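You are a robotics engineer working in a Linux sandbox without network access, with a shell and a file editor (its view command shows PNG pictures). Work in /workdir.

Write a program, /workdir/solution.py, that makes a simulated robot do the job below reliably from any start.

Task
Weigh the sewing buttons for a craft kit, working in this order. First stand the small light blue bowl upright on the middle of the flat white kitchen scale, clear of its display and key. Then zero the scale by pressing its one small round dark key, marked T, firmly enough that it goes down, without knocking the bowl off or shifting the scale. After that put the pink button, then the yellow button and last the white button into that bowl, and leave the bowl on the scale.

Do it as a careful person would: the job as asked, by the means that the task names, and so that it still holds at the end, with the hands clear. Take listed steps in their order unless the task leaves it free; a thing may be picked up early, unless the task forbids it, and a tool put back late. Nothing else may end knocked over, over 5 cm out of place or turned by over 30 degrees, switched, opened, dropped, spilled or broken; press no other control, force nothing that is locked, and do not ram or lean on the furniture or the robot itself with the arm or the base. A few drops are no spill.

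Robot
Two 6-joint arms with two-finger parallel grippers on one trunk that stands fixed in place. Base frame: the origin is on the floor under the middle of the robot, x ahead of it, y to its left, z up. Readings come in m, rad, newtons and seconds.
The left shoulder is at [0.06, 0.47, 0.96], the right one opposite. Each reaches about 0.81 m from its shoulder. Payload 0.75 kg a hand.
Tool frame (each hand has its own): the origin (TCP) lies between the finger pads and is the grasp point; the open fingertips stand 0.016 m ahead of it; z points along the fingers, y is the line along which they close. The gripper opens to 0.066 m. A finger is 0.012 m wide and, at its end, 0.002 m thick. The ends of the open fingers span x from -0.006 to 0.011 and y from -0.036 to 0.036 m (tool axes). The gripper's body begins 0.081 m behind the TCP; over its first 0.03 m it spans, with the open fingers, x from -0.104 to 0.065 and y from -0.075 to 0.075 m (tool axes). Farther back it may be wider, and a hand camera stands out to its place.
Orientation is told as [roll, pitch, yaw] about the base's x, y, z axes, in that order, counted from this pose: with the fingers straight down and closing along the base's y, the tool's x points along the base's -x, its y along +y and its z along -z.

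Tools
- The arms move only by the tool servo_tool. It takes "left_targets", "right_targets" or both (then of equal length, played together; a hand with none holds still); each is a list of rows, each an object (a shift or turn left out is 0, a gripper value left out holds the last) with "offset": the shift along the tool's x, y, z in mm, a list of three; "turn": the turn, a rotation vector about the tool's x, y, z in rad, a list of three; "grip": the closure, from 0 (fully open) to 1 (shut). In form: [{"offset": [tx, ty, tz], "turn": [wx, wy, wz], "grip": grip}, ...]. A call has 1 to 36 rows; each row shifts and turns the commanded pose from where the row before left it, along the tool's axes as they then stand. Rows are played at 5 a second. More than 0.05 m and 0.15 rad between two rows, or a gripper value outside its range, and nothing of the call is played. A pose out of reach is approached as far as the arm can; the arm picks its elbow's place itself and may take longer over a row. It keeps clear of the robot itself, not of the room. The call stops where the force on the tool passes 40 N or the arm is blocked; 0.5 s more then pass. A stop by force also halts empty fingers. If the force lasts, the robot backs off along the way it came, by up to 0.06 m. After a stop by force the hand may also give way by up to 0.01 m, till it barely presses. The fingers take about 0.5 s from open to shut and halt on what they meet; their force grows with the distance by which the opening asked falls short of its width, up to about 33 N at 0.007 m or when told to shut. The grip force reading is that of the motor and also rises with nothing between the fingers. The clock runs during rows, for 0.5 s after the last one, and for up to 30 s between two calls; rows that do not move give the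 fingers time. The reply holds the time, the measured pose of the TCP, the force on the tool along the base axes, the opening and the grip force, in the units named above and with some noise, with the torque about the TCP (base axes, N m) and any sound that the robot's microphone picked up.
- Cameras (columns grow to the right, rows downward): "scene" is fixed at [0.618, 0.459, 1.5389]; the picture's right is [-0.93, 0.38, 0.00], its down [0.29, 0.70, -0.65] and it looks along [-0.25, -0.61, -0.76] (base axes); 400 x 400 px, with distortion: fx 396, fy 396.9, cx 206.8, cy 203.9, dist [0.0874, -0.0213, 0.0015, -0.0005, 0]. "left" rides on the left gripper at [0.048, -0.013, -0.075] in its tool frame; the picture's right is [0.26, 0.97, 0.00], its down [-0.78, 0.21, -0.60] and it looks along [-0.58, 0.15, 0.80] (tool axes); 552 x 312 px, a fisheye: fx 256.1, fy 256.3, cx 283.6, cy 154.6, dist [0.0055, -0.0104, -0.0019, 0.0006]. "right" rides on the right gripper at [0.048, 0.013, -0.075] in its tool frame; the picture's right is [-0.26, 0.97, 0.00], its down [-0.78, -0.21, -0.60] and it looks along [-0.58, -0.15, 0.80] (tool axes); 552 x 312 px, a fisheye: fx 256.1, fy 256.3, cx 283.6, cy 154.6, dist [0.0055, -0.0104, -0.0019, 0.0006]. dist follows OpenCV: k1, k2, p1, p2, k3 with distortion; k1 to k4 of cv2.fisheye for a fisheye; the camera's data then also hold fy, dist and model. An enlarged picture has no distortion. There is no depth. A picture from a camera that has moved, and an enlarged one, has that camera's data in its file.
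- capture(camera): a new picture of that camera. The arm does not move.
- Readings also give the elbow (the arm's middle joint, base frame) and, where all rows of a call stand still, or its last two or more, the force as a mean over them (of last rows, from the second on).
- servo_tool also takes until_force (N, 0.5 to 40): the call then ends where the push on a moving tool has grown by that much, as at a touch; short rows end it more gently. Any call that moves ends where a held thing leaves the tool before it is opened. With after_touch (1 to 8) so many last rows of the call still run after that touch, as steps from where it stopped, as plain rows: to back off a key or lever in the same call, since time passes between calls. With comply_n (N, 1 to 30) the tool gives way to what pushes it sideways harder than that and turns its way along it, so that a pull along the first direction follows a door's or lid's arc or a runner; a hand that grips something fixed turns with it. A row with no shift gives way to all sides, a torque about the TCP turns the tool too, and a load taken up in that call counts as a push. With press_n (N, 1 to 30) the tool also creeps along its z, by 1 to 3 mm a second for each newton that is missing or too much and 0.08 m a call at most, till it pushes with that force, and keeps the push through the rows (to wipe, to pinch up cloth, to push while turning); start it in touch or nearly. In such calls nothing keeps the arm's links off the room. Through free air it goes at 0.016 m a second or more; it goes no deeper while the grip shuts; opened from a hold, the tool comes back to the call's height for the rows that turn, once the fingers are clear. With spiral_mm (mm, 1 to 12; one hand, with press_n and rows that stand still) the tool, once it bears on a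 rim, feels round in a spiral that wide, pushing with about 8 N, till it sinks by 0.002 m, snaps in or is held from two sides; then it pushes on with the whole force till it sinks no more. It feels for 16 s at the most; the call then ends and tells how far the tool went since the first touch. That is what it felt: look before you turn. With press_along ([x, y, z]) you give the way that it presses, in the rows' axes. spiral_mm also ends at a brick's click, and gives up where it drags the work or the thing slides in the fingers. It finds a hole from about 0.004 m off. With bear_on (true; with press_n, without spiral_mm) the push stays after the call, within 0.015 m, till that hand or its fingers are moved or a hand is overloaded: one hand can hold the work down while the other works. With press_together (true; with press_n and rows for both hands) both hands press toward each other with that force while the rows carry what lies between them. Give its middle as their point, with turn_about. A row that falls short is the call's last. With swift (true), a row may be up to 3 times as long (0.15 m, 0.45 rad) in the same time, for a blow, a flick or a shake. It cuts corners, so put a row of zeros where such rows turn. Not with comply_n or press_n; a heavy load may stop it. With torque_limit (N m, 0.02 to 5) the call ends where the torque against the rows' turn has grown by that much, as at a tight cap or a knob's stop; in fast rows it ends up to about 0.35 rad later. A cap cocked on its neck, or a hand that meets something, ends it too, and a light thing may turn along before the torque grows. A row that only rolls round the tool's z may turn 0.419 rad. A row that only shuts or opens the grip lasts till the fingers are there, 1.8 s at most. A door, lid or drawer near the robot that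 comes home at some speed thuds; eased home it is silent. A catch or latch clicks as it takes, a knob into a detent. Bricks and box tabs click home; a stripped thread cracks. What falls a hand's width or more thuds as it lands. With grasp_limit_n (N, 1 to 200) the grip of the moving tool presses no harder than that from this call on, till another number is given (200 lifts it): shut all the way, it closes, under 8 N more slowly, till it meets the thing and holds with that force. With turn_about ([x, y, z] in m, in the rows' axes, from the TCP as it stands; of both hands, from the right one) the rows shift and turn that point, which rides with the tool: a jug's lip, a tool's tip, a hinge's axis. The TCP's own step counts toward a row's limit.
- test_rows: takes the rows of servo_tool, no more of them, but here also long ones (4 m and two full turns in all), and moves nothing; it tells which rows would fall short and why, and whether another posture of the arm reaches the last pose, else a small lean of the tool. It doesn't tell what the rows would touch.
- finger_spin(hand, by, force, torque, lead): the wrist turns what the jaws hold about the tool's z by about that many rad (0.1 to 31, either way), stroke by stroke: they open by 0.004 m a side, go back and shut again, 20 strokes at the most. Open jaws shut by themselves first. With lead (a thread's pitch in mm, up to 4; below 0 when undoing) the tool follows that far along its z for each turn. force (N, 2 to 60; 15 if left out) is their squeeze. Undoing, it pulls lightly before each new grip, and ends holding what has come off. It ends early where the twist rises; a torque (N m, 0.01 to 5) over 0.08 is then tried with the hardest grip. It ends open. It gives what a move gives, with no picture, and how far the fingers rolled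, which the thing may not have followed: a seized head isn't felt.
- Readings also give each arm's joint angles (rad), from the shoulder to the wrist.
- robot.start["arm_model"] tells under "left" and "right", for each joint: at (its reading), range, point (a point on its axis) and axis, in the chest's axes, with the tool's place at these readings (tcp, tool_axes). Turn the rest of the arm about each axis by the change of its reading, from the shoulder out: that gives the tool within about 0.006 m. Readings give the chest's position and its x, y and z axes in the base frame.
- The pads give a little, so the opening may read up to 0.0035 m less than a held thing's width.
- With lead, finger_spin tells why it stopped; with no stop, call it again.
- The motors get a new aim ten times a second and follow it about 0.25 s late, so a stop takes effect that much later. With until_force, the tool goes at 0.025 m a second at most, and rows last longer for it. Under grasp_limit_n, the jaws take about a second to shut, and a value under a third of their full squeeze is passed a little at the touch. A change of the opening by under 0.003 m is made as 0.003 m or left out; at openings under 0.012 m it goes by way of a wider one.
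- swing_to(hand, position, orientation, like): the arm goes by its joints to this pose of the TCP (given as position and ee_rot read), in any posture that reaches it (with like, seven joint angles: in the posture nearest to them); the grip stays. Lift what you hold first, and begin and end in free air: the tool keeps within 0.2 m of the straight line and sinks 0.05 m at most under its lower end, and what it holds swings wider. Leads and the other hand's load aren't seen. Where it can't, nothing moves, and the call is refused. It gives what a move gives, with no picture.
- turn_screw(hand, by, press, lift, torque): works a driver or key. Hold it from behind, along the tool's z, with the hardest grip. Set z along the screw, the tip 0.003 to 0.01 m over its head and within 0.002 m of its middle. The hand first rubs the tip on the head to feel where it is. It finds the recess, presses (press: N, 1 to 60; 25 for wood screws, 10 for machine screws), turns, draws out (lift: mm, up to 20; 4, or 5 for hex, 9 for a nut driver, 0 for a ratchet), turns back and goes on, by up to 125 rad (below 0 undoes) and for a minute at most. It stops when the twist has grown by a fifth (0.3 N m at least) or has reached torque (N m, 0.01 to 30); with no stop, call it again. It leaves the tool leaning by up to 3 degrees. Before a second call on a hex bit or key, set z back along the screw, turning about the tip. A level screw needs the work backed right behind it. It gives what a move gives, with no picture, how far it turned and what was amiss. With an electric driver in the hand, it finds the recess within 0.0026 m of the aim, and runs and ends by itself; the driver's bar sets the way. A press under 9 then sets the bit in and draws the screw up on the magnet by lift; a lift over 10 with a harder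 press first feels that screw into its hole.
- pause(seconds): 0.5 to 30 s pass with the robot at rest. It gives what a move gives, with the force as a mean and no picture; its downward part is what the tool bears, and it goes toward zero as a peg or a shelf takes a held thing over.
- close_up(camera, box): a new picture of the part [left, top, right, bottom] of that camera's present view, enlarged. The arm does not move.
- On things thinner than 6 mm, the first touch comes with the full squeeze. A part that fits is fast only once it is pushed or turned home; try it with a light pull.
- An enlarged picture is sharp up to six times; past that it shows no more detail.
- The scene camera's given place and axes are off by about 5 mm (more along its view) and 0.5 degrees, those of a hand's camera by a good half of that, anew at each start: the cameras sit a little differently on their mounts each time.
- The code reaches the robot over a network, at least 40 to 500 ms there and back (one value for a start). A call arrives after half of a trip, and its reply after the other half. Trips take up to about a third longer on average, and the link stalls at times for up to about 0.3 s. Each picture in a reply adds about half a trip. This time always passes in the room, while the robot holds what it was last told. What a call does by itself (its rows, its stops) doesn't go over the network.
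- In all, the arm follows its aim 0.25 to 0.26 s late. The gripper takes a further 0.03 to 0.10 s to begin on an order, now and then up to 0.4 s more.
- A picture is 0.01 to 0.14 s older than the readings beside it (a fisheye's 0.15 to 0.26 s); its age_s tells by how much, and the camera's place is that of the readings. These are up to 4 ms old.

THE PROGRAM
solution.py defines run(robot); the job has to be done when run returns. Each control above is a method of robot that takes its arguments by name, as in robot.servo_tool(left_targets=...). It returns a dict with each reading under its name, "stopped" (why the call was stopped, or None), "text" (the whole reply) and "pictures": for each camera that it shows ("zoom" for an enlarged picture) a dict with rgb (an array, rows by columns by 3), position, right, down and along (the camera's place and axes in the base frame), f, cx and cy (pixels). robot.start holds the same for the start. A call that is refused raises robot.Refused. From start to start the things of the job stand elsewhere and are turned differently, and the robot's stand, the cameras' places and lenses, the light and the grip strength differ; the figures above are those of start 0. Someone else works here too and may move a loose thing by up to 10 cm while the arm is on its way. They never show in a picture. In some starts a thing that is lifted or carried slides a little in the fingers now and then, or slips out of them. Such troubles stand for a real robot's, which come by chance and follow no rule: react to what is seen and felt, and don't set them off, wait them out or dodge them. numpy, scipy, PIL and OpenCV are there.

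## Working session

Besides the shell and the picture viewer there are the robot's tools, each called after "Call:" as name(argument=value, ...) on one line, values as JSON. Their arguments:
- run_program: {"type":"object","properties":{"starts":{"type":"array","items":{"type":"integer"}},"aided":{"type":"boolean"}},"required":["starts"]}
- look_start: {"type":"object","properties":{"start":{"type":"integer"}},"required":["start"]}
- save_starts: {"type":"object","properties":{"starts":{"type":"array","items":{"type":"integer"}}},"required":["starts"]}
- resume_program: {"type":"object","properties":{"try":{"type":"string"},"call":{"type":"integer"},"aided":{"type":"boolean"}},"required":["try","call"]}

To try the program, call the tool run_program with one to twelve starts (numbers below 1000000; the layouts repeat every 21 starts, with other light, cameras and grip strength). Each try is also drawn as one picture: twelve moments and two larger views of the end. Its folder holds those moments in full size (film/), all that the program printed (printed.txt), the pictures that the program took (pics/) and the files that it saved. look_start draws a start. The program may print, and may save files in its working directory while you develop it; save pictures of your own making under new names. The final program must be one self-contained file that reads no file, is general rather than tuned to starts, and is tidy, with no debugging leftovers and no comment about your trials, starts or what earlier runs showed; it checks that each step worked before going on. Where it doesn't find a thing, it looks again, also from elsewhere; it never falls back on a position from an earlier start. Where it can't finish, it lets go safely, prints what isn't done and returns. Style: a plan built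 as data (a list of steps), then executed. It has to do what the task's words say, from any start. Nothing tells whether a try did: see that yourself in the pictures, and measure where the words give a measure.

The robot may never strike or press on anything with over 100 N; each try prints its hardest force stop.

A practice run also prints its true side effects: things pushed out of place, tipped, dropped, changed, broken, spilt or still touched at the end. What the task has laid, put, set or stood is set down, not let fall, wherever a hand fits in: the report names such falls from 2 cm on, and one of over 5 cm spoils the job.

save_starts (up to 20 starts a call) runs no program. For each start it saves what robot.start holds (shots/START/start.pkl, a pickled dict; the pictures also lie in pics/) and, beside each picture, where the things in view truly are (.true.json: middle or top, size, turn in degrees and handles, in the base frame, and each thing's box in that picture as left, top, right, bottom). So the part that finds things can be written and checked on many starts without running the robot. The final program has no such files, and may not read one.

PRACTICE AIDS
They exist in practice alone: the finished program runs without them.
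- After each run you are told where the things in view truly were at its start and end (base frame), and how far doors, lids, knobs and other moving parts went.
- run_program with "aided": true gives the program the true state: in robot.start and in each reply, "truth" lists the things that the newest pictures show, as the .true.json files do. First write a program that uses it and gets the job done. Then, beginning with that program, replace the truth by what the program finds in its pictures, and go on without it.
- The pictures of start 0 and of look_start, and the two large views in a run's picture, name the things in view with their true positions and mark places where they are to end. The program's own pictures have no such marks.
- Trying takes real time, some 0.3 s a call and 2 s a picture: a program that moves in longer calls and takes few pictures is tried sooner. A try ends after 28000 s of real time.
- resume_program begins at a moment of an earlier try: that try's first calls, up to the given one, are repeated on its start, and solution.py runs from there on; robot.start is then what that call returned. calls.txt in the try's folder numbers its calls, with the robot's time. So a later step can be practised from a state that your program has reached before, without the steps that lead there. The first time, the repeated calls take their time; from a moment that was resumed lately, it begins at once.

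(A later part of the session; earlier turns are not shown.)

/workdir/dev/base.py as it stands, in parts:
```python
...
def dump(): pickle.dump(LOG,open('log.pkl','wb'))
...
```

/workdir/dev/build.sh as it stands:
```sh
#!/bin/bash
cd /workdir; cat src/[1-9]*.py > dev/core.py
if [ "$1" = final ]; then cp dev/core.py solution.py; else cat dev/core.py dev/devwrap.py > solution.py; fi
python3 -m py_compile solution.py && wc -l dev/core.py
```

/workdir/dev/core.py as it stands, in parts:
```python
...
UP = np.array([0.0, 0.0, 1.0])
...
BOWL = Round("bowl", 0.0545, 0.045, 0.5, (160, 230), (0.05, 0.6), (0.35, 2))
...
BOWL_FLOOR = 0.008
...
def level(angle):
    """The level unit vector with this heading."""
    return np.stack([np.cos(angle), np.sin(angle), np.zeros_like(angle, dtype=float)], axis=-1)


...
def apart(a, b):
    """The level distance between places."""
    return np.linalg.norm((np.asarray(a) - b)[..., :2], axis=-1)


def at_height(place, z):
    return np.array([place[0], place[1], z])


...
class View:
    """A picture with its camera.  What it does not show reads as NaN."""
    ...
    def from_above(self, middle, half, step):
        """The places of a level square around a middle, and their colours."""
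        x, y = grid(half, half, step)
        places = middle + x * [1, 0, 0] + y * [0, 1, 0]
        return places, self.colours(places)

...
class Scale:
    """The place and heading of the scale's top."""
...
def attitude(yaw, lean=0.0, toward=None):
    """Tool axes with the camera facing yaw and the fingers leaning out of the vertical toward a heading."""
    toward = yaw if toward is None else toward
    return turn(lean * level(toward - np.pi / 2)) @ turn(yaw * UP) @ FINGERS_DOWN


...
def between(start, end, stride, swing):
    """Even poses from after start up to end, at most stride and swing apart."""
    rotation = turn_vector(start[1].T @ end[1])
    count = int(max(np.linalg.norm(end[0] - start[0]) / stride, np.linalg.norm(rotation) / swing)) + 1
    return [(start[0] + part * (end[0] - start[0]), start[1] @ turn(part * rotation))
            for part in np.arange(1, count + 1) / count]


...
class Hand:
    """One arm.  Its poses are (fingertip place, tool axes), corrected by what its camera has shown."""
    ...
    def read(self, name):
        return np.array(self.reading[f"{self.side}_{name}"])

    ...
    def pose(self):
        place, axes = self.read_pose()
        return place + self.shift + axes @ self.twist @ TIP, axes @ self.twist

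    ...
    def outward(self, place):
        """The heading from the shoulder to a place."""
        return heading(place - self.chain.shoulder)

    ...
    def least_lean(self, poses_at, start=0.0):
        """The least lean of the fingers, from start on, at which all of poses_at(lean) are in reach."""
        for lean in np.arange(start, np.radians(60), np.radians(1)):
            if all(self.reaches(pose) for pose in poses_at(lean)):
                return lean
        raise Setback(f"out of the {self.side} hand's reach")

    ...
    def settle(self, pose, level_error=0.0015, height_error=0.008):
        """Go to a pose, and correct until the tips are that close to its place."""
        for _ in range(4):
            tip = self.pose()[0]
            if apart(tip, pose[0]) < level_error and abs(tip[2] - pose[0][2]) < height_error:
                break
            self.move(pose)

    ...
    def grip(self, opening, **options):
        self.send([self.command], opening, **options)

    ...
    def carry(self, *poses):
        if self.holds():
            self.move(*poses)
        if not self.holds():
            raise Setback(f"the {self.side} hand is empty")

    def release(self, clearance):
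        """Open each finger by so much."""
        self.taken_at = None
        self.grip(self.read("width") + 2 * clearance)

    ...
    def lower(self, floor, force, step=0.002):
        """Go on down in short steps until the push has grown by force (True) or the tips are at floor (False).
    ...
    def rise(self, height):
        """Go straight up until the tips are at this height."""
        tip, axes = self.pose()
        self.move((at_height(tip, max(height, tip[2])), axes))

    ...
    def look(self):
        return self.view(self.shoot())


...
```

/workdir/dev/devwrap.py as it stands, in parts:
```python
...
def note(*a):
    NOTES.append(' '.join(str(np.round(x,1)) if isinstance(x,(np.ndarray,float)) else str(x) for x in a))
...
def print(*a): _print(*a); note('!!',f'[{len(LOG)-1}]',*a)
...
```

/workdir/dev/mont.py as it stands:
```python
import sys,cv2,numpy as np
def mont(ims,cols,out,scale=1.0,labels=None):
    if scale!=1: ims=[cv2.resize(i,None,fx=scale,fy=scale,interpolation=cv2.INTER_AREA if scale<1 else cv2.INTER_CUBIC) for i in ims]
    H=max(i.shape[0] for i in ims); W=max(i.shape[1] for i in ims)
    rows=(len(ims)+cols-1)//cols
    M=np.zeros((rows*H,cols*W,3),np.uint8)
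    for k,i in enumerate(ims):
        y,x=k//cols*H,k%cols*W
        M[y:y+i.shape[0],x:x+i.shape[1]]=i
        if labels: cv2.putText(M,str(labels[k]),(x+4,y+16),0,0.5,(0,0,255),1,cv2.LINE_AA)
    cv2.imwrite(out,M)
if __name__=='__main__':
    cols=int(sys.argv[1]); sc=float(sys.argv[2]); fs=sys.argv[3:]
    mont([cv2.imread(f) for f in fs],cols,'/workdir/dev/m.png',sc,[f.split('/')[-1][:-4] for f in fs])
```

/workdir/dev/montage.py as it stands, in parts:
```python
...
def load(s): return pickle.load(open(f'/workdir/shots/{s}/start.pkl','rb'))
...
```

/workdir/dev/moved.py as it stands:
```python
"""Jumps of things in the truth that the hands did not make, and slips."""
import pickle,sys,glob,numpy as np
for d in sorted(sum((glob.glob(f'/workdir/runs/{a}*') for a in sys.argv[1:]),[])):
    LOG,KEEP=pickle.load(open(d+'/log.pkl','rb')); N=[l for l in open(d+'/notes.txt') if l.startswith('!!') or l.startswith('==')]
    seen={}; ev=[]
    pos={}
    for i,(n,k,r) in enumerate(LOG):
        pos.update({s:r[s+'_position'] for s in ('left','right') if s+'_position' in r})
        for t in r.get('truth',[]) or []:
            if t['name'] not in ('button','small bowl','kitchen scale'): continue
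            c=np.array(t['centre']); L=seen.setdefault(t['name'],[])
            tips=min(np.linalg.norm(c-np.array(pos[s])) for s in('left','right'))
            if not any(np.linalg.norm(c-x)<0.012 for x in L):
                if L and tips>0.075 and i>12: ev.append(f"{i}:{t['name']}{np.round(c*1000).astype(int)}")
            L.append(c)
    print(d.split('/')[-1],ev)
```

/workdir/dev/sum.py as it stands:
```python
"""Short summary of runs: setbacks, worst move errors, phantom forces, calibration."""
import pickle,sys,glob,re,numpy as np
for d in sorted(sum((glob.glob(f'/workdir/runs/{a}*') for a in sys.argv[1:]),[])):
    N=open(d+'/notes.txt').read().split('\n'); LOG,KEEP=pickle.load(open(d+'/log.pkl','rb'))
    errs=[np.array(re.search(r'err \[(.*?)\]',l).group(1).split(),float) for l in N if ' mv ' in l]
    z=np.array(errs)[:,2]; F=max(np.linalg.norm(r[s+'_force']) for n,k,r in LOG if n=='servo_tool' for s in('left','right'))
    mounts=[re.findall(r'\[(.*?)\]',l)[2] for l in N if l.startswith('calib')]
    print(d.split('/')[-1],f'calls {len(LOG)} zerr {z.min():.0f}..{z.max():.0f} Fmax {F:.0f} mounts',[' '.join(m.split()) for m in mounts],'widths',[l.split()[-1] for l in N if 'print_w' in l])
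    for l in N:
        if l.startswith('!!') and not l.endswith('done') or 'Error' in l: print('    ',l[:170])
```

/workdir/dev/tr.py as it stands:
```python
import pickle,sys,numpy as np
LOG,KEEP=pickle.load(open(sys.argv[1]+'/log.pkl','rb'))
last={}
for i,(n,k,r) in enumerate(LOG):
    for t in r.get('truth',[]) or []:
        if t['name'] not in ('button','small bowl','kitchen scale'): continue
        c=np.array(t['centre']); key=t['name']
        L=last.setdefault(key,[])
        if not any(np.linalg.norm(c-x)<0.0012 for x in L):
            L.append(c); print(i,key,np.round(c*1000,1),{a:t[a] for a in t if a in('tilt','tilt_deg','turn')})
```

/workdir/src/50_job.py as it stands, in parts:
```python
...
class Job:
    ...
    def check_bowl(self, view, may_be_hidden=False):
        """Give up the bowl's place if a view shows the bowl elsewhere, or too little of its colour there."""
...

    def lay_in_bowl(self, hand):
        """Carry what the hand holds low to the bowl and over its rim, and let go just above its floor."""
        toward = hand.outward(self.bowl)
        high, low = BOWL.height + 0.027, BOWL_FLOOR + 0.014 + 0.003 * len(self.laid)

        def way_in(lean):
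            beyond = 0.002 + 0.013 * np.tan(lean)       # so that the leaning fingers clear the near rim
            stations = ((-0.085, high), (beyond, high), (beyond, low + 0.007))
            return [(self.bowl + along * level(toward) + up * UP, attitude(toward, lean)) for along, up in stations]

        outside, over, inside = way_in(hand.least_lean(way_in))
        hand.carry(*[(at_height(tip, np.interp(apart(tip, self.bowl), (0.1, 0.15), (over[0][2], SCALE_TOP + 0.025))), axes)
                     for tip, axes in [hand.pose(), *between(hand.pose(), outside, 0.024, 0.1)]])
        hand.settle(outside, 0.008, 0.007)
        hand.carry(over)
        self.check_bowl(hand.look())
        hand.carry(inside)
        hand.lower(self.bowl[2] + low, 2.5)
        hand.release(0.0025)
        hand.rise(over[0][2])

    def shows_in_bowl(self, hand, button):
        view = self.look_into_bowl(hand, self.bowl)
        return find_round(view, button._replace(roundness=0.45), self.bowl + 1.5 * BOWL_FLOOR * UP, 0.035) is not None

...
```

View /workdir/dev/m.png

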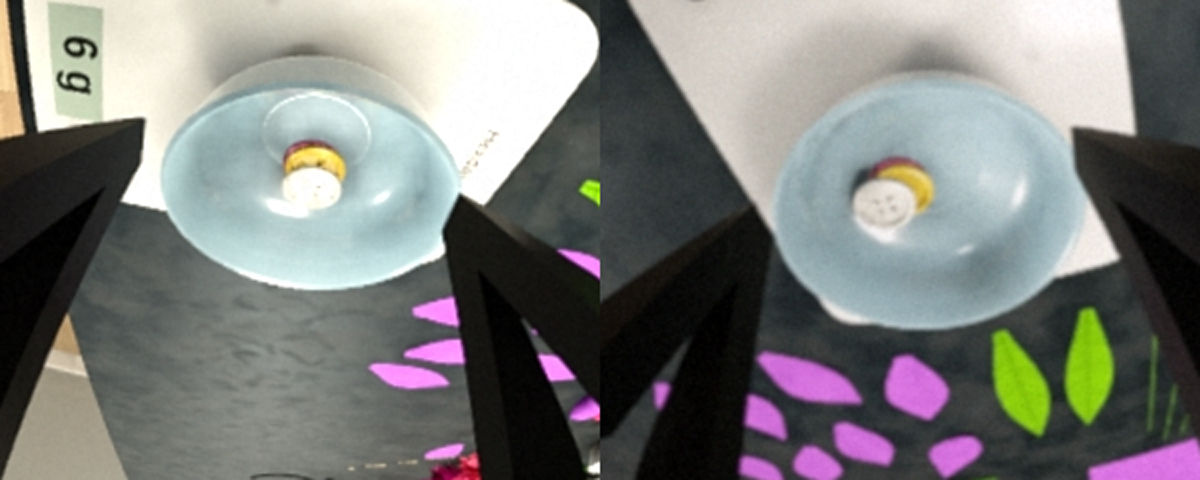

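Call:
run_program(starts=[21,22,23,24,25,26,27,28], aided=true)

```text
start 21: the program ran to its end; ended at 265 s after 162 calls; force stops 0; side effects: none; picture: runs/016_start21/film.png
truly, at the start (base frame, m): small bowl middle [0.646, -0.189, 0.783], turned -65.0 degrees; kitchen scale pan top [0.529, -0.037, 0.778], turned -45.0 degrees; kitchen scale tare button middle [0.494, -0.149, 0.779], slid to -0.0 (shut 0.0, open 0.002); button middle [0.436, 0.122, 0.762], turned 42.0 degrees; button middle [0.386, 0.139, 0.762], turned 178.0 degrees; button middle [0.446, 0.04, 0.762], turned -135.0 degrees; light green florist tape middle [0.53, 0.247, 0.766], turned -45.0 degrees; kitchen scale middle [0.516, -0.049, 0.769], turned -45.0 degrees; florist wire middle [0.612, 0.251, 0.761]; florist wire middle [0.626, 0.236, 0.761]; crepe leaf middle [0.654, 0.159, 0.762], its own corners [[0.63, 0.121, 0.763], [0.686, 0.169, 0.764], [0.667, 0.19, 0.763], [0.614, 0.14, 0.763]], 100% lying open; florist wire middle [0.641, 0.221, 0.761]; crepe leaf middle [0.689, 0.124, 0.762], its own corners [[0.669, 0.084, 0.763], [0.721, 0.137, 0.764], [0.7, 0.156, 0.763], [0.651, 0.101, 0.763]], 100% lying open; gift note middle [0.622, 0.339, 0.761], its own corners [[0.61, 0.288, 0.76], [0.674, 0.352, 0.76], [0.635, 0.391, 0.76], [0.571, 0.327, 0.76]], 100% lying open
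truly, at the end (base frame, m): small bowl middle [0.527, -0.038, 0.801], turned -46.0 degrees; kitchen scale pan top [0.529, -0.037, 0.778], turned -45.0 degrees; kitchen scale tare button middle [0.494, -0.149, 0.779], slid to -0.0 (shut 0.0, open 0.002); button middle [0.535, -0.048, 0.787], turned 31.0 degrees; button middle [0.534, -0.052, 0.791], turned 180.0 degrees; button middle [0.53, -0.028, 0.789], turned -149.0 degrees; gift note middle [0.622, 0.339, 0.761], its own corners [[0.61, 0.288, 0.76], [0.674, 0.352, 0.76], [0.635, 0.391, 0.76], [0.571, 0.327, 0.76]], 100% lying open; light green florist tape middle [0.53, 0.247, 0.766], turned -45.0 degrees; florist wire middle [0.612, 0.251, 0.761]
truly, parts that move: kitchen scale tare button slides from 0 (shut) to 2 (open) mm: -0 at the start, -0 to 2 on the way, -0 at the end
done

start 22: the program ran to its end; ended at 264 s after 159 calls; force stops 0; side effects: none; picture: runs/016_start22/film.png
truly, at the start (base frame, m): small bowl middle [0.615, -0.138, 0.783], turned -93.0 degrees; kitchen scale pan top [0.529, 0.034, 0.778], turned -45.0 degrees; kitchen scale tare button middle [0.494, -0.078, 0.779], slid to -0.0 (shut 0.0, open 0.002); button middle [0.407, 0.21, 0.762], turned -47.0 degrees; button middle [0.382, 0.119, 0.762], turned 20.0 degrees; button middle [0.344, 0.059, 0.762], turned 177.0 degrees; kitchen scale middle [0.516, 0.021, 0.769], turned -45.0 degrees; light green florist tape middle [0.53, 0.318, 0.766], turned -45.0 degrees
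truly, at the end (base frame, m): small bowl middle [0.53, 0.037, 0.801], turned -68.0 degrees; kitchen scale pan top [0.529, 0.034, 0.778], turned -45.0 degrees; kitchen scale tare button middle [0.494, -0.078, 0.779], slid to -0.0 (shut 0.0, open 0.002); button middle [0.535, 0.032, 0.787], turned -51.0 degrees; button middle [0.536, 0.025, 0.791], turned 27.0 degrees; button middle [0.534, 0.032, 0.795], turned -176.0 degrees; light green florist tape middle [0.53, 0.318, 0.766], turned -45.0 degrees; gift note middle [0.622, 0.41, 0.761], its own corners [[0.61, 0.359, 0.76], [0.673, 0.423, 0.76], [0.634, 0.462, 0.76], [0.571, 0.398, 0.76]], 100% lying open; florist wire middle [0.611, 0.322, 0.761]; florist wire middle [0.626, 0.307, 0.761]; florist wire middle [0.641, 0.292, 0.761]
truly, parts that move: kitchen scale tare button slides from 0 (shut) to 2 (open) mm: -0 at the start, -0 to 2 on the way, -0 at the end
done

start 23: the program ran to its end; ended at 290 s after 155 calls; force stops 0; side effects: none; picture: runs/016_start23/film.png
truly, at the start (base frame, m): small bowl middle [0.711, -0.205, 0.783], turned -115.0 degrees; kitchen scale pan top [0.529, 0.034, 0.778], turned -45.0 degrees; kitchen scale tare button middle [0.494, -0.078, 0.779], slid to -0.0 (shut 0.0, open 0.002); button middle [0.434, 0.27, 0.762], turned 70.0 degrees; button middle [0.34, 0.145, 0.762], turned 155.0 degrees; button middle [0.309, 0.11, 0.762], turned -140.0 degrees; kitchen scale middle [0.516, 0.021, 0.769], turned -45.0 degrees; light green florist tape middle [0.53, 0.318, 0.766], turned -45.0 degrees; florist wire middle [0.612, 0.322, 0.761]; crepe leaf middle [0.654, 0.23, 0.762], its own corners [[0.63, 0.192, 0.763], [0.686, 0.24, 0.764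], [0.667, 0.261, 0.763], [0.614, 0.21, 0.763]], 100% lying open; florist wire middle [0.626, 0.307, 0.761]; florist wire middle [0.641, 0.292, 0.761]
truly, at the end (base frame, m): small bowl middle [0.532, 0.029, 0.801], turned -93.0 degrees; kitchen scale pan top [0.529, 0.034, 0.778], turned -45.0 degrees; kitchen scale tare button middle [0.494, -0.078, 0.779], slid to -0.0 (shut 0.0, open 0.002); button middle [0.539, 0.019, 0.787], turned 55.0 degrees; button middle [0.537, 0.024, 0.791], turned 161.0 degrees; button middle [0.541, 0.025, 0.795], turned -127.0 degrees; light green florist tape middle [0.53, 0.318, 0.766], turned -45.0 degrees; gift note middle [0.622, 0.41, 0.761], its own corners [[0.61, 0.359, 0.76], [0.674, 0.422, 0.76], [0.635, 0.461, 0.76], [0.571, 0.398, 0.76]], 100% lying open; florist wire middle [0.612, 0.322, 0.761]; florist wire middle [0.626, 0.307, 0.761]; florist wire middle [0.641, 0.292, 0.761]
truly, parts that move: kitchen scale tare button slides from 0 (shut) to 2 (open) mm: -0 at the start, -0 to 2 on the way, -0 at the end
done

start 24: the program ran to its end; ended at 273 s after 163 calls; force stops 0; side effects: none; picture: runs/016_start24/film.png
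truly, at the start (base frame, m): small bowl middle [0.642, -0.195, 0.783], turned -142.0 degrees; kitchen scale pan top [0.529, 0.034, 0.778], turned -45.0 degrees; kitchen scale tare button middle [0.494, -0.078, 0.779], slid to -0.0 (shut 0.0, open 0.002); button middle [0.441, 0.281, 0.762], turned -152.0 degrees; button middle [0.404, 0.1, 0.762], turned 119.0 degrees; button middle [0.353, 0.042, 0.762], turned -94.0 degrees; kitchen scale middle [0.516, 0.021, 0.769], turned -45.0 degrees; light green florist tape middle [0.53, 0.318, 0.766], turned -45.0 degrees; crepe leaf middle [0.654, 0.23, 0.762], its own corners [[0.63, 0.192, 0.763], [0.686, 0.24, 0.764], [0.667, 0.261, 0.763], [0.614, 0.21, 0.763]], 100% lying open; florist wire middle [0.612, 0.322, 0.761]; florist wire middle [0.626, 0.307, 0.761]; florist wire middle [0.641, 0.292, 0.761]
truly, at the end (base frame, m): small bowl middle [0.539, 0.035, 0.801], turned -122.0 degrees; kitchen scale pan top [0.529, 0.034, 0.778], turned -45.0 degrees; kitchen scale tare button middle [0.494, -0.078, 0.779], slid to -0.0 (shut 0.0, open 0.002); button middle [0.546, 0.029, 0.787], turned -168.0 degrees; button middle [0.552, 0.026, 0.791], turned 125.0 degrees; button middle [0.546, 0.029, 0.795], turned -76.0 degrees; light green florist tape middle [0.53, 0.318, 0.766], turned -45.0 degrees; gift note middle [0.622, 0.41, 0.761], its own corners [[0.61, 0.359, 0.76], [0.674, 0.422, 0.76], [0.635, 0.461, 0.76], [0.571, 0.398, 0.76]], 100% lying open; florist wire middle [0.612, 0.322, 0.761]; florist wire middle [0.626, 0.307, 0.761]; florist wire middle [0.641, 0.292, 0.761]
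truly, parts that move: kitchen scale tare button slides from 0 (shut) to 2 (open) mm: -0 at the start, -0 to 2 on the way, -0 at the end
done

start 25: the program ran to its end; ended at 263 s after 161 calls; force stops 0; side effects: none; picture: runs/016_start25/film.png
truly, at the start (base frame, m): small bowl middle [0.641, -0.23, 0.783], turned -28.0 degrees; kitchen scale pan top [0.529, -0.037, 0.778], turned -45.0 degrees; kitchen scale tare button middle [0.494, -0.149, 0.779], slid to -0.0 (shut 0.0, open 0.002); button middle [0.452, 0.19, 0.762], turned -174.0 degrees; button middle [0.351, 0.107, 0.762], turned -36.0 degrees; button middle [0.332, 0.052, 0.762], turned 46.0 degrees; kitchen scale middle [0.516, -0.049, 0.769], turned -45.0 degrees; light green florist tape middle [0.53, 0.248, 0.766], turned -45.0 degrees; florist wire middle [0.612, 0.251, 0.761]; crepe leaf middle [0.654, 0.159, 0.762], its own corners [[0.63, 0.121, 0.763], [0.686, 0.17, 0.764], [0.667, 0.191, 0.763], [0.614, 0.14, 0.763]], 100% lying open; florist wire middle [0.626, 0.236, 0.761]; florist wire middle [0.641, 0.222, 0.761]; crepe leaf middle [0.689, 0.124, 0.762], its own corners [[0.669, 0.084, 0.763], [0.721, 0.137, 0.764], [0.7, 0.156, 0.763], [0.651, 0.101, 0.763]], 100% lying open
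truly, at the end (base frame, m): small bowl middle [0.529, -0.031, 0.801], turned 5.0 degrees; kitchen scale pan top [0.529, -0.037, 0.778], turned -45.0 degrees; kitchen scale tare button middle [0.494, -0.149, 0.779], slid to -0.0 (shut 0.0, open 0.002); button middle [0.536, -0.041, 0.787], turned 174.0 degrees; button middle [0.538, -0.041, 0.791], turned -33.0 degrees; button middle [0.538, -0.041, 0.795], turned 55.0 degrees; gift note middle [0.622, 0.34, 0.761], its own corners [[0.61, 0.288, 0.76], [0.673, 0.352, 0.76], [0.634, 0.391, 0.76], [0.571, 0.327, 0.76]], 100% lying open; light green florist tape middle [0.53, 0.248, 0.766], turned -45.0 degrees; florist wire middle [0.612, 0.251, 0.761]
truly, parts that move: kitchen scale tare button slides from 0 (shut) to 2 (open) mm: -0 at the start, -0 to 2 on the way, -0 at the end
done

start 26: the program ran to its end; ended at 307 s after 153 calls; force stops 0; side effects: button was let fall 5 cm into its place; picture: runs/016_start26/film.png
truly, at the start (base frame, m): small bowl middle [0.672, -0.228, 0.783], turned -96.0 degrees; kitchen scale pan top [0.529, 0.034, 0.778], turned -45.0 degrees; kitchen scale tare button middle [0.494, -0.078, 0.779], slid to -0.0 (shut 0.0, open 0.002); button middle [0.456, 0.23, 0.762], turned -123.0 degrees; button middle [0.374, 0.134, 0.762], turned -92.0 degrees; button middle [0.315, 0.088, 0.762], turned -40.0 degrees; kitchen scale middle [0.516, 0.021, 0.769], turned -45.0 degrees; light green florist tape middle [0.53, 0.318, 0.766], turned -45.0 degrees; florist wire middle [0.612, 0.322, 0.761]; crepe leaf middle [0.654, 0.23, 0.762], its own corners [[0.63, 0.192, 0.763], [0.686, 0.24, 0.764], [0.667, 0.261, 0.763], [0.614, 0.21, 0.763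]], 100% lying open; florist wire middle [0.626, 0.307, 0.761]; florist wire middle [0.641, 0.292, 0.761]; crepe leaf middle [0.689, 0.194, 0.762], its own corners [[0.669, 0.154, 0.763], [0.721, 0.207, 0.764], [0.7, 0.227, 0.763], [0.651, 0.171, 0.763]], 100% lying open; gift note middle [0.622, 0.41, 0.761], its own corners [[0.61, 0.359, 0.76], [0.674, 0.422, 0.76], [0.635, 0.461, 0.76], [0.571, 0.398, 0.76]], 100% lying open; crepe petal middle [0.718, 0.12, 0.761], its own corners [[0.709, 0.093, 0.762], [0.742, 0.117, 0.762], [0.72, 0.144, 0.762], [0.69, 0.117, 0.761]], 100% lying open; crepe petal middle [0.737, 0.047, 0.761], its own corners [[0.745, 0.02, 0.762], [0.759, 0.057, 0.762], [0.725, 0.068, 0.762], [0.715, 0.029, 0.762]], 100% lying open
truly, at the end (base frame, m): small bowl middle [0.528, 0.034, 0.801], turned -68.0 degrees; kitchen scale pan top [0.529, 0.034, 0.778], turned -45.0 degrees; kitchen scale tare button middle [0.494, -0.078, 0.779], slid to -0.0 (shut 0.0, open 0.002); button middle [0.534, 0.032, 0.787], turned -136.0 degrees; button middle [0.548, 0.018, 0.794], turned -95.0 degrees; button middle [0.536, 0.027, 0.794], turned -26.0 degrees; light green florist tape middle [0.53, 0.318, 0.766], turned -45.0 degrees; gift note middle [0.622, 0.41, 0.761], its own corners [[0.61, 0.359, 0.76], [0.674, 0.422, 0.76], [0.635, 0.461, 0.76], [0.571, 0.398, 0.76]], 100% lying open; florist wire middle [0.612, 0.322, 0.761]; florist wire middle [0.626, 0.307, 0.761]; florist wire middle [0.641, 0.292, 0.761]
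truly, parts that move: kitchen scale tare button slides from 0 (shut) to 2 (open) mm: -0 at the start, -0 to 2 on the way, -0 at the end
put the yellow button into the bowl: the left arm was stopped: stopped in row 4 (left hand): the held thing left the tool; the commanded pose is now the measured one
done

start 27: the program ran to its end; ended at 292 s after 180 calls; force stops 0; side effects: none; picture: runs/016_start27/film.png
truly, at the start (base frame, m): small bowl middle [0.653, -0.186, 0.783], turned -178.0 degrees; kitchen scale pan top [0.529, 0.034, 0.778], turned -45.0 degrees; kitchen scale tare button middle [0.494, -0.078, 0.779], slid to -0.0 (shut 0.0, open 0.002); button middle [0.483, 0.272, 0.762], turned -49.0 degrees; button middle [0.488, 0.167, 0.762], turned 58.0 degrees; button middle [0.286, 0.104, 0.762], turned -28.0 degrees; light green florist tape middle [0.53, 0.318, 0.766], turned -45.0 degrees; kitchen scale middle [0.516, 0.021, 0.769], turned -45.0 degrees; florist wire middle [0.612, 0.322, 0.761]; florist wire middle [0.626, 0.307, 0.761]; crepe leaf middle [0.654, 0.23, 0.762], its own corners [[0.63, 0.192, 0.763], [0.686, 0.24, 0.764], [0.667, 0.261, 0.763], [0.614, 0.21, 0.763]], 100% lying open; florist wire middle [0.641, 0.292, 0.761]; crepe leaf middle [0.689, 0.194, 0.762], its own corners [[0.669, 0.154, 0.763], [0.721, 0.207, 0.764], [0.7, 0.227, 0.763], [0.651, 0.171, 0.763]], 100% lying open; gift note middle [0.622, 0.41, 0.761], its own corners [[0.61, 0.359, 0.76], [0.674, 0.422, 0.76], [0.635, 0.461, 0.76], [0.571, 0.398, 0.76]], 100% lying open; crepe petal middle [0.718, 0.12, 0.761], its own corners [[0.709, 0.093, 0.762], [0.742, 0.117, 0.762], [0.72, 0.144, 0.762], [0.69, 0.117, 0.761]], 100%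 lying open
truly, at the end (base frame, m): small bowl middle [0.53, 0.036, 0.801], turned -157.0 degrees; kitchen scale pan top [0.529, 0.034, 0.778], turned -45.0 degrees; kitchen scale tare button middle [0.494, -0.078, 0.779], slid to -0.0 (shut 0.0, open 0.002); button middle [0.536, 0.029, 0.787], turned -53.0 degrees; button middle [0.54, 0.026, 0.791], turned 53.0 degrees; button middle [0.534, 0.032, 0.795], turned 4.0 degrees; light green florist tape middle [0.53, 0.318, 0.766], turned -45.0 degrees; gift note middle [0.622, 0.41, 0.761], its own corners [[0.61, 0.359, 0.76], [0.674, 0.422, 0.76], [0.635, 0.461, 0.76], [0.571, 0.398, 0.76]], 100% lying open; florist wire middle [0.612, 0.322, 0.761]; florist wire middle [0.626, 0.307, 0.761]; florist wire middle [0.641, 0.292, 0.761]
truly, parts that move: kitchen scale tare button slides from 0 (shut) to 2 (open) mm: -0 at the start, -0 to 2 on the way, -0 at the end
put the pink button into the bowl: the pink button has been moved
done

start 28: the program ran to its end; ended at 273 s after 163 calls; force stops 0; side effects: none; picture: runs/016_start28/film.png
truly, at the start (base frame, m): small bowl middle [0.6, -0.229, 0.783], turned 139.0 degrees; kitchen scale pan top [0.529, -0.037, 0.778], turned -45.0 degrees; kitchen scale tare button middle [0.494, -0.149, 0.779], slid to -0.0 (shut 0.0, open 0.002); button middle [0.484, 0.097, 0.762], turned 59.0 degrees; button middle [0.409, 0.135, 0.762], turned -58.0 degrees; button middle [0.356, 0.096, 0.762], turned 3.0 degrees; kitchen scale middle [0.516, -0.049, 0.769], turned -45.0 degrees; light green florist tape middle [0.53, 0.248, 0.766], turned -45.0 degrees
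truly, at the end (base frame, m): small bowl middle [0.531, -0.038, 0.801], turned 159.0 degrees; kitchen scale pan top [0.529, -0.037, 0.778], turned -45.0 degrees; kitchen scale tare button middle [0.494, -0.149, 0.779], slid to -0.0 (shut 0.0, open 0.002); button middle [0.539, -0.043, 0.787], turned 56.0 degrees; button middle [0.539, -0.047, 0.791], turned -57.0 degrees; button middle [0.538, -0.052, 0.795], turned 3.0 degrees; light green florist tape middle [0.53, 0.248, 0.766], turned -45.0 degrees; florist wire middle [0.612, 0.251, 0.761]
truly, parts that move: kitchen scale tare button slides from 0 (shut) to 2 (open) mm: -0 at the start, -0 to 2 on the way, -0 at the end
done
```

```bash
cd /workdir && python3 dev/sum.py 016 | cut -c1-130; python3 dev/moved.py 016; python3 dev/tr.py runs/016_start26 | awk '$1>70{printf "%s; ", $0}'; echo; grep -B6 -A3 'held thing' runs/016_start26/notes.txt | cut -c1-170; grep -B4 -A2 'held thing' runs/010_start3/notes.txt | cut -c1-170; python3 - <<'EOF'
import pickle
for d,c in (('016_start26',None),('010_start3',None)):
    LOG,KEEP=pickle.load(open(f'/workdir/runs/{d}/log.pkl','rb'))
    i=[i for i,x in enumerate(LOG) if x[2].get('stopped')][0]
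    for j in range(i-5,i+1):
        n,k,r=LOG[j]; print(d,j,n,r.get('time_s'),len(k.get('left_targets',[])),r.get('left_position'),r.get('left_width'),r.get('left_gripper_force'))
EOF
```

```text
016_start21 calls 163 zerr -7..12 Fmax 32 mounts ['-1.9 3.2 2.1', '1.8 2.4 0.5'] widths ['29.4']
016_start22 calls 160 zerr -9..14 Fmax 34 mounts ['-0.3 2.4 2.6', '-1.3 -4.8 1.6'] widths ['29.1']
016_start23 calls 156 zerr -10..14 Fmax 33 mounts ['0.1 -1.1 -2.8', '-0.3 -0.7 2.6'] widths ['29.4']
016_start24 calls 164 zerr -9..11 Fmax 32 mounts ['1.1 1.4 0.5', '-2. -1.2 3.6'] widths ['29.1']
016_start25 calls 162 zerr -4..10 Fmax 35 mounts ['5.9 0.3 -6.1', '-4.4 -4. 2.6'] widths ['28.8']
016_start26 calls 154 zerr -9..14 Fmax 35 mounts ['-0.6 -2.8 0.', '-2.4 -0.8 0.5'] widths ['29.1']
     !! [111] put the yellow button into the bowl: the left arm was stopped: stopped in row 4 (left hand): the held thing left the
016_start27 calls 181 zerr -7..11 Fmax 33 mounts ['-3.3 1. 4.1', '-2.4 -1.7 3.6'] widths ['29.4']
     !! [81] put the pink button into the bowl: the pink button has been moved
016_start28 calls 164 zerr -8..10 Fmax 37 mounts ['-1. 1.6 6.9', '-1.5 3.3 4.6'] widths ['29.4']
016_start21 []
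016_start22 []
016_start23 []
016_start24 ['22:small bowl[ 718 -224  783]']
016_start25 []
016_start26 []
016_start27 ['75:button[451 209 762]']
016_start28 []
78 button [453. 225. 762.] {'tilt': 0}; 79 button [469.  96. 850.] {'tilt': 21}; 80 button [534.  32. 851.] {'tilt': 21}; 82 button [534.  33. 808.] {'tilt': 21}; 83 button [533.  33. 804.] {'tilt': 21}; 84 button [533.  34. 801.] {'tilt': 21}; 85 button [534.  32. 787.] {'tilt': 0}; 107 button [371. 131. 762.] {'tilt': 0}; 108 button [466.  94. 853.] {'tilt': 20}; 109 button [537.  29. 849.] {'tilt': 21}; 111 button [548.  18. 794.] {'tilt': 15}; 136 button [309.  84. 762.] {'tilt': 1}; 137 button [466.  91. 853.] {'tilt': 22}; 138 button [536.  30. 847.] {'tilt': 21}; 140 button [537.  27. 811.] {'tilt': 22}; 141 button [537.  27. 809.] {'tilt': 22}; 143 button [537.  27. 807.] {'tilt': 22}; 144 button [537.  27. 805.] {'tilt': 22}; 145 button [536.  27. 802.] {'tilt': 22}; 146 button [536.  27. 794.] {'tilt': 15}; 
  [106] find yellow button near [357.2 143.6 762.1] 20.0 -> [ 0.8 -2.   1. ]
  [107] grip 0.0 -> 23.6 gf 13.7 F 10.1
  [108] mv l [450.6  99.2 850. ] err [-3.5  1.2  2.7] [0.4 0.6 0.3] F 1.4 w 23.6
  [109] mv l [517.3  35.9 850. ] err [0.8 0.2 1.1] [0.1 0.5 0.2] F -1.4 w 23.6
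  [110] blue 67.5
  [110] find bowl near [512.2  40.7 778. ] 110.0 -> [ 1.8 -1.4  1.8]
!! [111] put the yellow button into the bowl: the left arm was stopped: stopped in row 4 (left hand): the held thing left the tool; the commanded pose is now the measured
  [112] grip 10.0 -> 9.9 gf 0.1 F 0.4
  [113] mv l [517.8  34.3 868. ] err [-2.   1.6  2. ] [ 0.1 -0.4 -0.1] F -9.0 w 9.9
  [114] mv l [359.9 519.9 979.9] err [-0.3  1.  -4.7] [-1.9 -0.6 -0.2] F -9.7 w 9.9
  [84] lower True tip [447. 287. 764.] F 4.3 5.3@782.4 5.5@779.9 5.3@777.8 5.7@775.6 10.5@775.6
  [85] find pink button near [447. 287. 764.] 20.0 -> [-1.   0.5  0.5]
  [86] grip 0.0 -> 23.8 gf 12.9 F 11.7
  [87] mv l [447.8 288.3 793.7] err [0.1 0.4 0.6] [-0.  -0.1  0.3] F -8.7 w 23.5
!! [88] put the pink button into the bowl: the left arm was stopped: stopped in row 14 (left hand): the held thing left the tool; the commanded pose is now the measured o
  [89] grip 8.0 -> 8.1 gf 0.1 F 2.1
  [90] mv l [548.3  36.8 868. ] err [3.3 1.5 1. ] [ 0.2 -0.4  0.3] F -7.2 w 8.1
016_start26 106 capture None 0 None None None
016_start26 107 servo_tool 216.6 3 [0.3703, 0.1261, 0.7758] 0.0236 13.7
016_start26 108 servo_tool 219.8 11 [0.4598, 0.0904, 0.8669] 0.0236 13.8
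016_start26 109 servo_tool 222.1 6 [0.5308, 0.0261, 0.8653] 0.0236 12.7
016_start26 110 capture None 0 None None None
016_start26 111 servo_tool 225.0 4 [0.5304, 0.0244, 0.8258] 0.0 6.0
010_start3 83 servo_tool 136.3 3 [0.4449, 0.2797, 0.7756] 0.0381 0.3
010_start3 84 servo_tool 137.5 3 [0.445, 0.2798, 0.7756] 0.0381 0.1
010_start3 85 capture None 0 None None None
010_start3 86 servo_tool 139.7 3 [0.4458, 0.2811, 0.7755] 0.0238 12.9
010_start3 87 servo_tool 141.1 4 [0.4459, 0.2815, 0.8059] 0.0235 15.0
010_start3 88 servo_tool 145.1 14 [0.5419, 0.0322, 0.86] 0.0 7.4
```

```bash
cd /workdir && python3 - <<'EOF'
import glob,re,numpy as np
A={0:[],1:[],2:[]}; n_settle=0
for d in sorted(glob.glob('/workdir/runs/01[2-6]*')):
    N=[l for l in open(d+'/notes.txt') if ' mv ' in l or ' grip ' in l]
    for i,l in enumerate(N):
        if ' grip 0.0 -> 23' in l:
            M=[]
            for m in N[i+1:]:
                if ' grip ' in m: break
                M.append(np.array(re.findall(r'\[(.*?)\]',m)[2].split(),float))
            if len(M)>=3: A[0].append(M[0]); A[1].append(M[-2]); A[2].append(M[-1]); n_settle+=len(M)>3
for k,n in enumerate(('outside','over','inside')):
    E=np.array(A[k]); print(n,len(E),'z',np.percentile(E[:,2],[0,5,50,95,100]).round(1),'level',np.percentile(np.hypot(*E[:,:2].T),[50,95,100]).round(1))
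print(n_settle)
EOF
python3 - <<'EOF'
import pickle,glob,numpy as np
Z=[]
for d in sorted(glob.glob('/workdir/runs/01[2-6]*')):
    LOG,KEEP=pickle.load(open(d+'/log.pkl','rb')); last=None
    for n,k,r in LOG:
        if n!='servo_tool': continue
        s='left' if 'left_targets' in k else 'right'
        if 0.022<r[s+'_width']<0.0245:
            b=[t for t in r.get('truth',[]) if t['name']=='button' and t['centre'][2]>0.835]
            if b: Z.append((b[0]['centre'][2]*1000-823, b[0]['centre'][2]*1000-823-12.3*np.sin(np.radians(b[0]['tilt']))-2*np.cos(np.radians(b[0]['tilt']))))
Z=np.array(Z); print(len(Z),'centre over rim',np.percentile(Z[:,0],[0,5,50,95,100]).round(1),'low edge',np.percentile(Z[:,1],[0,5,50,95,100]).round(1))
EOF
```

```text
outside 65 z [-4.3 -2.   1.3  4.3  5.3] level [1.6 3.7 5.2]
over 65 z [-2.8 -2.1 -0.2  2.2  3.3] level [1.5 3.1 3.5]
inside 65 z [-1.4 -0.5  1.3  3.5  5.4] level [1.1 2.5 3. ]
0
136 centre over rim [21. 22. 26. 30. 32.] low edge [13.  14.5 18.6 22.2 23.9]
```

```bash
cd /workdir && python3 - <<'EOF'
def rep(a,b):
    global s
    assert s.count(a)==1,(a,s.count(a)); s=s.replace(a,b)
p='src/50_job.py'; s=open(p).read()
a=s.index('    def lay_in_bowl'); b=s.index('    def shows_in_bowl')
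s=s[:a]+'''    def lay_in_bowl(self, hand):
        """Carry what the hand holds low to the bowl and over its rim, and let go just above what lies in it."""
        toward = hand.outward(self.bowl)
        high, low = BOWL.height + 0.022, BOWL_FLOOR + 0.014 + 0.003 * len(self.laid)

        def way_in(lean):
            beyond = 0.002 + 0.013 * np.tan(lean)       # so that the leaning fingers clear the near rim
            stations = ((-0.085, high), (-0.033, high), (beyond, BOWL.height + 0.007), (beyond, low + 0.007))
            return [(self.bowl + along * level(toward) + up * UP, attitude(toward, lean)) for along, up in stations]

        outside, past_rim, over, inside = way_in(hand.least_lean(way_in))
        heights = self.bowl[2] + np.array([high, 0.025])
        hand.carry(*[(at_height(tip, np.interp(apart(tip, self.bowl), (0.1, 0.15), heights)), axes)
                     for tip, axes in [hand.pose(), *between(hand.pose(), outside, 0.024, 0.1)]])
        hand.settle(outside, 0.006, 0.004)
        hand.carry(past_rim, over)
        self.check_bowl(hand.look())
        hand.carry(inside)
        hand.lower(self.bowl[2] + low, 2.5)
        hand.release(0.0025)
        hand.rise(outside[0][2])

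'''+s[b:]
open(p,'w').write(s)
EOF
dev/build.sh
cat > dev/faults.py <<'EOF'

# ---- practice only: let go on purpose, to try the recovery
import os
_carry=Hand.carry; _count={'n':0}
def _faulty(self,*poses):
    w=float(self.read('width')); kind='button' if w>0.015 else 'bowl'
    _count[kind]=_count.get(kind,0)+1
    part=FAULTS.get((kind,_count[kind]))
    if part is None: return _carry(self,*poses)
    path=[q for a,b in zip([self.pose(),*poses],poses) for q in between(a,b,0.01,0.1)]
    _carry(self,*path[:max(1,int(part*len(path)))])
    note('!! FAULT: letting go of the',kind,'at',self.pose()[0]*1000); self.grip(w+0.012); self.grip(0.0)
    _carry(self,*poses)
Hand.carry=_faulty
EOF
(cat dev/core.py dev/devwrap.py; echo "FAULTS={('bowl',1):0.72,('button',1):0.6,('button',5):1.0,('button',9):1.0}"; cat dev/faults.py) > solution.py
```

```text
1010 dev/core.py
```

Call:
run_program(starts=[29,30,31], aided=true)

```text
start 29: the program ran to its end; ended at 1274 s after 542 calls; force stops 0; side effects: button was dropped, not set down; button was let fall 6 cm into its place; picture: runs/017_start29/film.png
truly, at the start (base frame, m): small bowl middle [0.654, -0.156, 0.783], turned -65.0 degrees; kitchen scale pan top [0.529, -0.037, 0.778], turned -45.0 degrees; kitchen scale tare button middle [0.494, -0.149, 0.779], slid to -0.0 (shut 0.0, open 0.002); button middle [0.477, 0.187, 0.762], turned -31.0 degrees; button middle [0.398, 0.093, 0.762], turned -12.0 degrees; button middle [0.393, 0.044, 0.762], turned -79.0 degrees; light green florist tape middle [0.53, 0.247, 0.766], turned -45.0 degrees; kitchen scale middle [0.516, -0.049, 0.769], turned -45.0 degrees; florist wire middle [0.612, 0.251, 0.761]; florist wire middle [0.626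, 0.236, 0.761]; crepe leaf middle [0.654, 0.159, 0.762], its own corners [[0.63, 0.121, 0.763], [0.686, 0.169, 0.764], [0.667, 0.19, 0.763], [0.614, 0.14, 0.763]], 100% lying open; florist wire middle [0.641, 0.221, 0.761]; crepe leaf middle [0.689, 0.124, 0.762], its own corners [[0.669, 0.084, 0.763], [0.721, 0.137, 0.764], [0.7, 0.156, 0.763], [0.651, 0.101, 0.763]], 100% lying open; gift note middle [0.622, 0.339, 0.761], its own corners [[0.61, 0.288, 0.76], [0.674, 0.352, 0.76], [0.635, 0.391, 0.76], [0.571, 0.327, 0.76]], 100% lying open
truly, at the end (base frame, m): small bowl middle [0.531, -0.037, 0.801], turned -57.0 degrees; kitchen scale pan top [0.529, -0.037, 0.778], turned -45.0 degrees; kitchen scale tare button middle [0.494, -0.149, 0.779], slid to -0.0 (shut 0.0, open 0.002); button middle [0.54, -0.046, 0.787], turned -46.0 degrees; button middle [0.531, -0.036, 0.791], turned 68.0 degrees; button middle [0.474, 0.026, 0.78], turned -75.0 degrees; gift note middle [0.622, 0.339, 0.761], its own corners [[0.61, 0.288, 0.76], [0.674, 0.352, 0.76], [0.635, 0.391, 0.76], [0.571, 0.327, 0.76]], 100% lying open; light green florist tape middle [0.53, 0.247, 0.766], turned -45.0 degrees; florist wire middle [0.612, 0.251, 0.761]; florist wire middle [0.626, 0.236, 0.761]
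truly, parts that move: kitchen scale tare button slides from 0 (shut) to 2 (open) mm: -0 at the start, -0 to 2 on the way, -0 at the end
stand the bowl on the scale: the right hand is empty
put the pink button into the bowl: the left hand is empty
put the yellow button into the bowl: the left hand is empty
put the white button into the bowl: the left hand is empty
put the white button into the bowl: the white button is not to be seen
put the white button into the bowl: the white button is not where it was
put the white button into the bowl: the white button is not to be seen
put the white button into the bowl: the white button is not to be seen
put the white button into the bowl: the white button is not to be seen
put the white button into the bowl: the white button is not to be seen
put the white button into the bowl: the white button is not where it was
not done: put the white button into the bowl; leave the bowl on the scale

start 30: the program ran to its end; ended at 943 s after 473 calls; force stops 0; side effects: button was dropped, not set down; button was let fall 6 cm into its place; picture: runs/017_start30/film.png
truly, at the start (base frame, m): small bowl middle [0.67, -0.21, 0.783], turned 96.0 degrees; kitchen scale pan top [0.529, 0.034, 0.778], turned -45.0 degrees; kitchen scale tare button middle [0.494, -0.078, 0.779], slid to -0.0 (shut 0.0, open 0.002); button middle [0.513, 0.192, 0.762], turned -156.0 degrees; button middle [0.391, 0.21, 0.762], turned -82.0 degrees; button middle [0.358, 0.132, 0.762], turned 170.0 degrees; light green florist tape middle [0.53, 0.318, 0.766], turned -45.0 degrees; kitchen scale middle [0.516, 0.021, 0.769], turned -45.0 degrees; florist wire middle [0.612, 0.322, 0.761]; florist wire middle [0.626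, 0.307, 0.761]; crepe leaf middle [0.654, 0.23, 0.762], its own corners [[0.63, 0.192, 0.763], [0.686, 0.24, 0.764], [0.667, 0.261, 0.763], [0.614, 0.21, 0.763]], 100% lying open; florist wire middle [0.641, 0.292, 0.761]; crepe leaf middle [0.689, 0.194, 0.762], its own corners [[0.669, 0.154, 0.763], [0.721, 0.207, 0.764], [0.7, 0.227, 0.763], [0.651, 0.171, 0.763]], 100% lying open; gift note middle [0.622, 0.41, 0.761], its own corners [[0.61, 0.359, 0.76], [0.674, 0.422, 0.76], [0.635, 0.461, 0.76], [0.571, 0.398, 0.76]], 100% lying open; crepe petal middle [0.718, 0.12, 0.761], its own corners [[0.709, 0.093, 0.762], [0.742, 0.117, 0.762], [0.72, 0.144, 0.762], [0.69, 0.117, 0.761]], 100% lying open
truly, at the end (base frame, m): small bowl middle [0.529, 0.029, 0.801], turned 74.0 degrees; kitchen scale tare button middle [0.494, -0.079, 0.779], slid to -0.0 (shut 0.0, open 0.002); button middle [0.535, 0.026, 0.787], turned -171.0 degrees; button middle [0.536, 0.02, 0.791], turned -100.0 degrees; button middle [0.466, 0.08, 0.78], turned -175.0 degrees; light green florist tape middle [0.53, 0.318, 0.766], turned -45.0 degrees; gift note middle [0.622, 0.41, 0.761], its own corners [[0.61, 0.359, 0.76], [0.674, 0.422, 0.76], [0.635, 0.461, 0.76], [0.571, 0.398, 0.76]], 100% lying open; florist wire middle [0.612, 0.322, 0.761]; florist wire middle [0.626, 0.307, 0.761]; florist wire middle [0.641, 0.292, 0.761]
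truly, parts that move: kitchen scale tare button slides from 0 (shut) to 2 (open) mm: -0 at the start, -0 to 2 on the way, -0 at the end
stand the bowl on the scale: the right hand is empty
stand the bowl on the scale: the bowl does not stand on the middle of the scale
put the pink button into the bowl: the left hand is empty
put the yellow button into the bowl: the left hand is empty
put the white button into the bowl: the left hand is empty
put the white button into the bowl: the white button is not where it was
put the white button into the bowl: the white button is not where it was
put the white button into the bowl: the white button is not where it was
put the white button into the bowl: the white button is not where it was
put the white button into the bowl: the white button is not where it was
put the white button into the bowl: the white button is not to be seen
put the white button into the bowl: the white button is not where it was
not done: put the white button into the bowl; leave the bowl on the scale

start 31: the program ran to its end; ended at 829 s after 431 calls; force stops 0; side effects: button was dropped, not set down; button was let fall 6 cm into its place; picture: runs/017_start31/film.png
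truly, at the start (base frame, m): small bowl middle [0.687, -0.231, 0.783], turned -85.0 degrees; kitchen scale pan top [0.529, -0.037, 0.778], turned -45.0 degrees; kitchen scale tare button middle [0.494, -0.149, 0.779], slid to -0.0 (shut 0.0, open 0.002); button middle [0.484, 0.141, 0.762], turned -159.0 degrees; button middle [0.385, 0.117, 0.762], turned 35.0 degrees; button middle [0.328, 0.096, 0.762], turned 78.0 degrees; kitchen scale middle [0.516, -0.049, 0.769], turned -45.0 degrees; light green florist tape middle [0.53, 0.247, 0.766], turned -45.0 degrees; crepe leaf middle [0.654, 0.159, 0.762], its own corners [[0.63, 0.121, 0.763], [0.686, 0.169, 0.764], [0.667, 0.19, 0.763], [0.614, 0.14, 0.763]], 100% lying open; florist wire middle [0.612, 0.251, 0.761]; florist wire middle [0.626, 0.236, 0.761]; florist wire middle [0.641, 0.221, 0.761]; crepe leaf middle [0.689, 0.124, 0.762], its own corners [[0.669, 0.084, 0.763], [0.721, 0.137, 0.764], [0.7, 0.156, 0.763], [0.651, 0.101, 0.763]], 100% lying open; crepe petal middle [0.718, 0.049, 0.761], its own corners [[0.709, 0.022, 0.762], [0.742, 0.046, 0.762], [0.72, 0.073, 0.762], [0.69, 0.046, 0.761]], 100% lying open; gift note middle [0.622, 0.339, 0.761], its own corners [[0.61, 0.288, 0.76], [0.674, 0.352, 0.76], [0.635, 0.391, 0.76], [0.571, 0.327, 0.76]], 100% lying open
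truly, at the end (base frame, m): small bowl middle [0.53, -0.04, 0.801], turned -64.0 degrees; kitchen scale pan top [0.529, -0.037, 0.778], turned -45.0 degrees; kitchen scale tare button middle [0.494, -0.149, 0.779], slid to -0.0 (shut 0.0, open 0.002); button middle [0.536, -0.05, 0.787], turned -172.0 degrees; button middle [0.533, -0.046, 0.791], turned 4.0 degrees; button middle [0.468, 0.019, 0.78], turned 85.0 degrees; light green florist tape middle [0.53, 0.247, 0.766], turned -45.0 degrees; gift note middle [0.622, 0.339, 0.761], its own corners [[0.61, 0.288, 0.76], [0.674, 0.352, 0.76], [0.635, 0.391, 0.76], [0.571, 0.327, 0.76]], 100% lying open; florist wire middle [0.612, 0.251, 0.761]
truly, parts that move: kitchen scale tare button slides from 0 (shut) to 2 (open) mm: -0 at the start, -0 to 2 on the way, -0 at the end
stand the bowl on the scale: the right hand is empty
stand the bowl on the scale: the bowl does not stand on the middle of the scale
put the pink button into the bowl: the left hand is empty
put the yellow button into the bowl: the left hand is empty
put the white button into the bowl: the left hand is empty
put the white button into the bowl: the white button is not between the fingers
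put the white button into the bowl: the white button is not to be seen
done
```

```bash
cd /workdir && cat > dev/wow.py <<'EOF'
"""Collect the views of a white button lying on the scale."""
import pickle,sys,glob,numpy as np,cv2
sys.path.insert(0,'/workdir/dev')
from core import *
from mont import mont
out=[]
for d in sorted(glob.glob('/workdir/runs/017*')):
    LOG,KEEP=pickle.load(open(d+'/log.pkl','rb'))
    sc=[k for k in KEEP if k[0]=='scale'][-1]; scale=Scale(*sc[1][:2],sc[2])
    last=[int(l.split('[')[1].split(']')[0]) for l in open(d+'/notes.txt') if 'FAULT' in l][-1]
    gains={}
    for k in KEEP:
        if k[0] in('check','inbowl'):
            n,kk,r=LOG[k[1]]; gains[kk['camera']]=k[4]
    seen=set()
    for k in KEEP:
        if k[0]=='find' and k[1]>last and k[4]=='white button' and k[1] not in seen:
            seen.add(k[1]); n,kk,r=LOG[k[1]]
            if 'camera' not in kk: continue
            t=[t['centre'] for t in r.get('truth',[]) if t['name']=='button' and abs(t['centre'][2]-0.78)<0.002]
            if t: out.append((d[-2:],k[1],kk['camera'],list(r['pictures'].values())[0],gains.get(kk['camera'],1.0),k[2],k[3],np.array(t[0]),scale))
pickle.dump(out,open('/workdir/dev/wow.pkl','wb')); print(len(out))
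ims=[];lab=[]; cnt={}
for s,c,cam,pic,g,o,ax,t,scale in out:
    v=View(pic,g); v.origin,v.axes=o,ax
    key=(s,cam,round(np.linalg.norm(o-t)/0.04)); 
    if key in cnt: continue
    cnt[key]=1
    im=(np.clip(np.nan_to_num(v.from_above(t,0.04,0.0005)[1]),0,1)*255).astype(np.uint8)[...,::-1].copy()
    ims.append(im); lab.append(f'{s} {c} {cam[0]} {np.linalg.norm(o-t)*100:.0f}')
mont(ims[:32],8,'/workdir/dev/m.png',1,lab)
EOF
python3 dev/wow.py
```

```text
Traceback (most recent call last):
  File "/workdir/dev/wow.py", line 10, in <module>
    last=[int(l.split('[')[1].split(']')[0]) for l in open(d+'/notes.txt') if 'FAULT' in l][-1]
          ~~~^^^^^^^^^^^^^^^^^^^^^^^^^^^^^^^
ValueError: invalid literal for int() with base 10: ' 529.3 -106.5  827.4'
```

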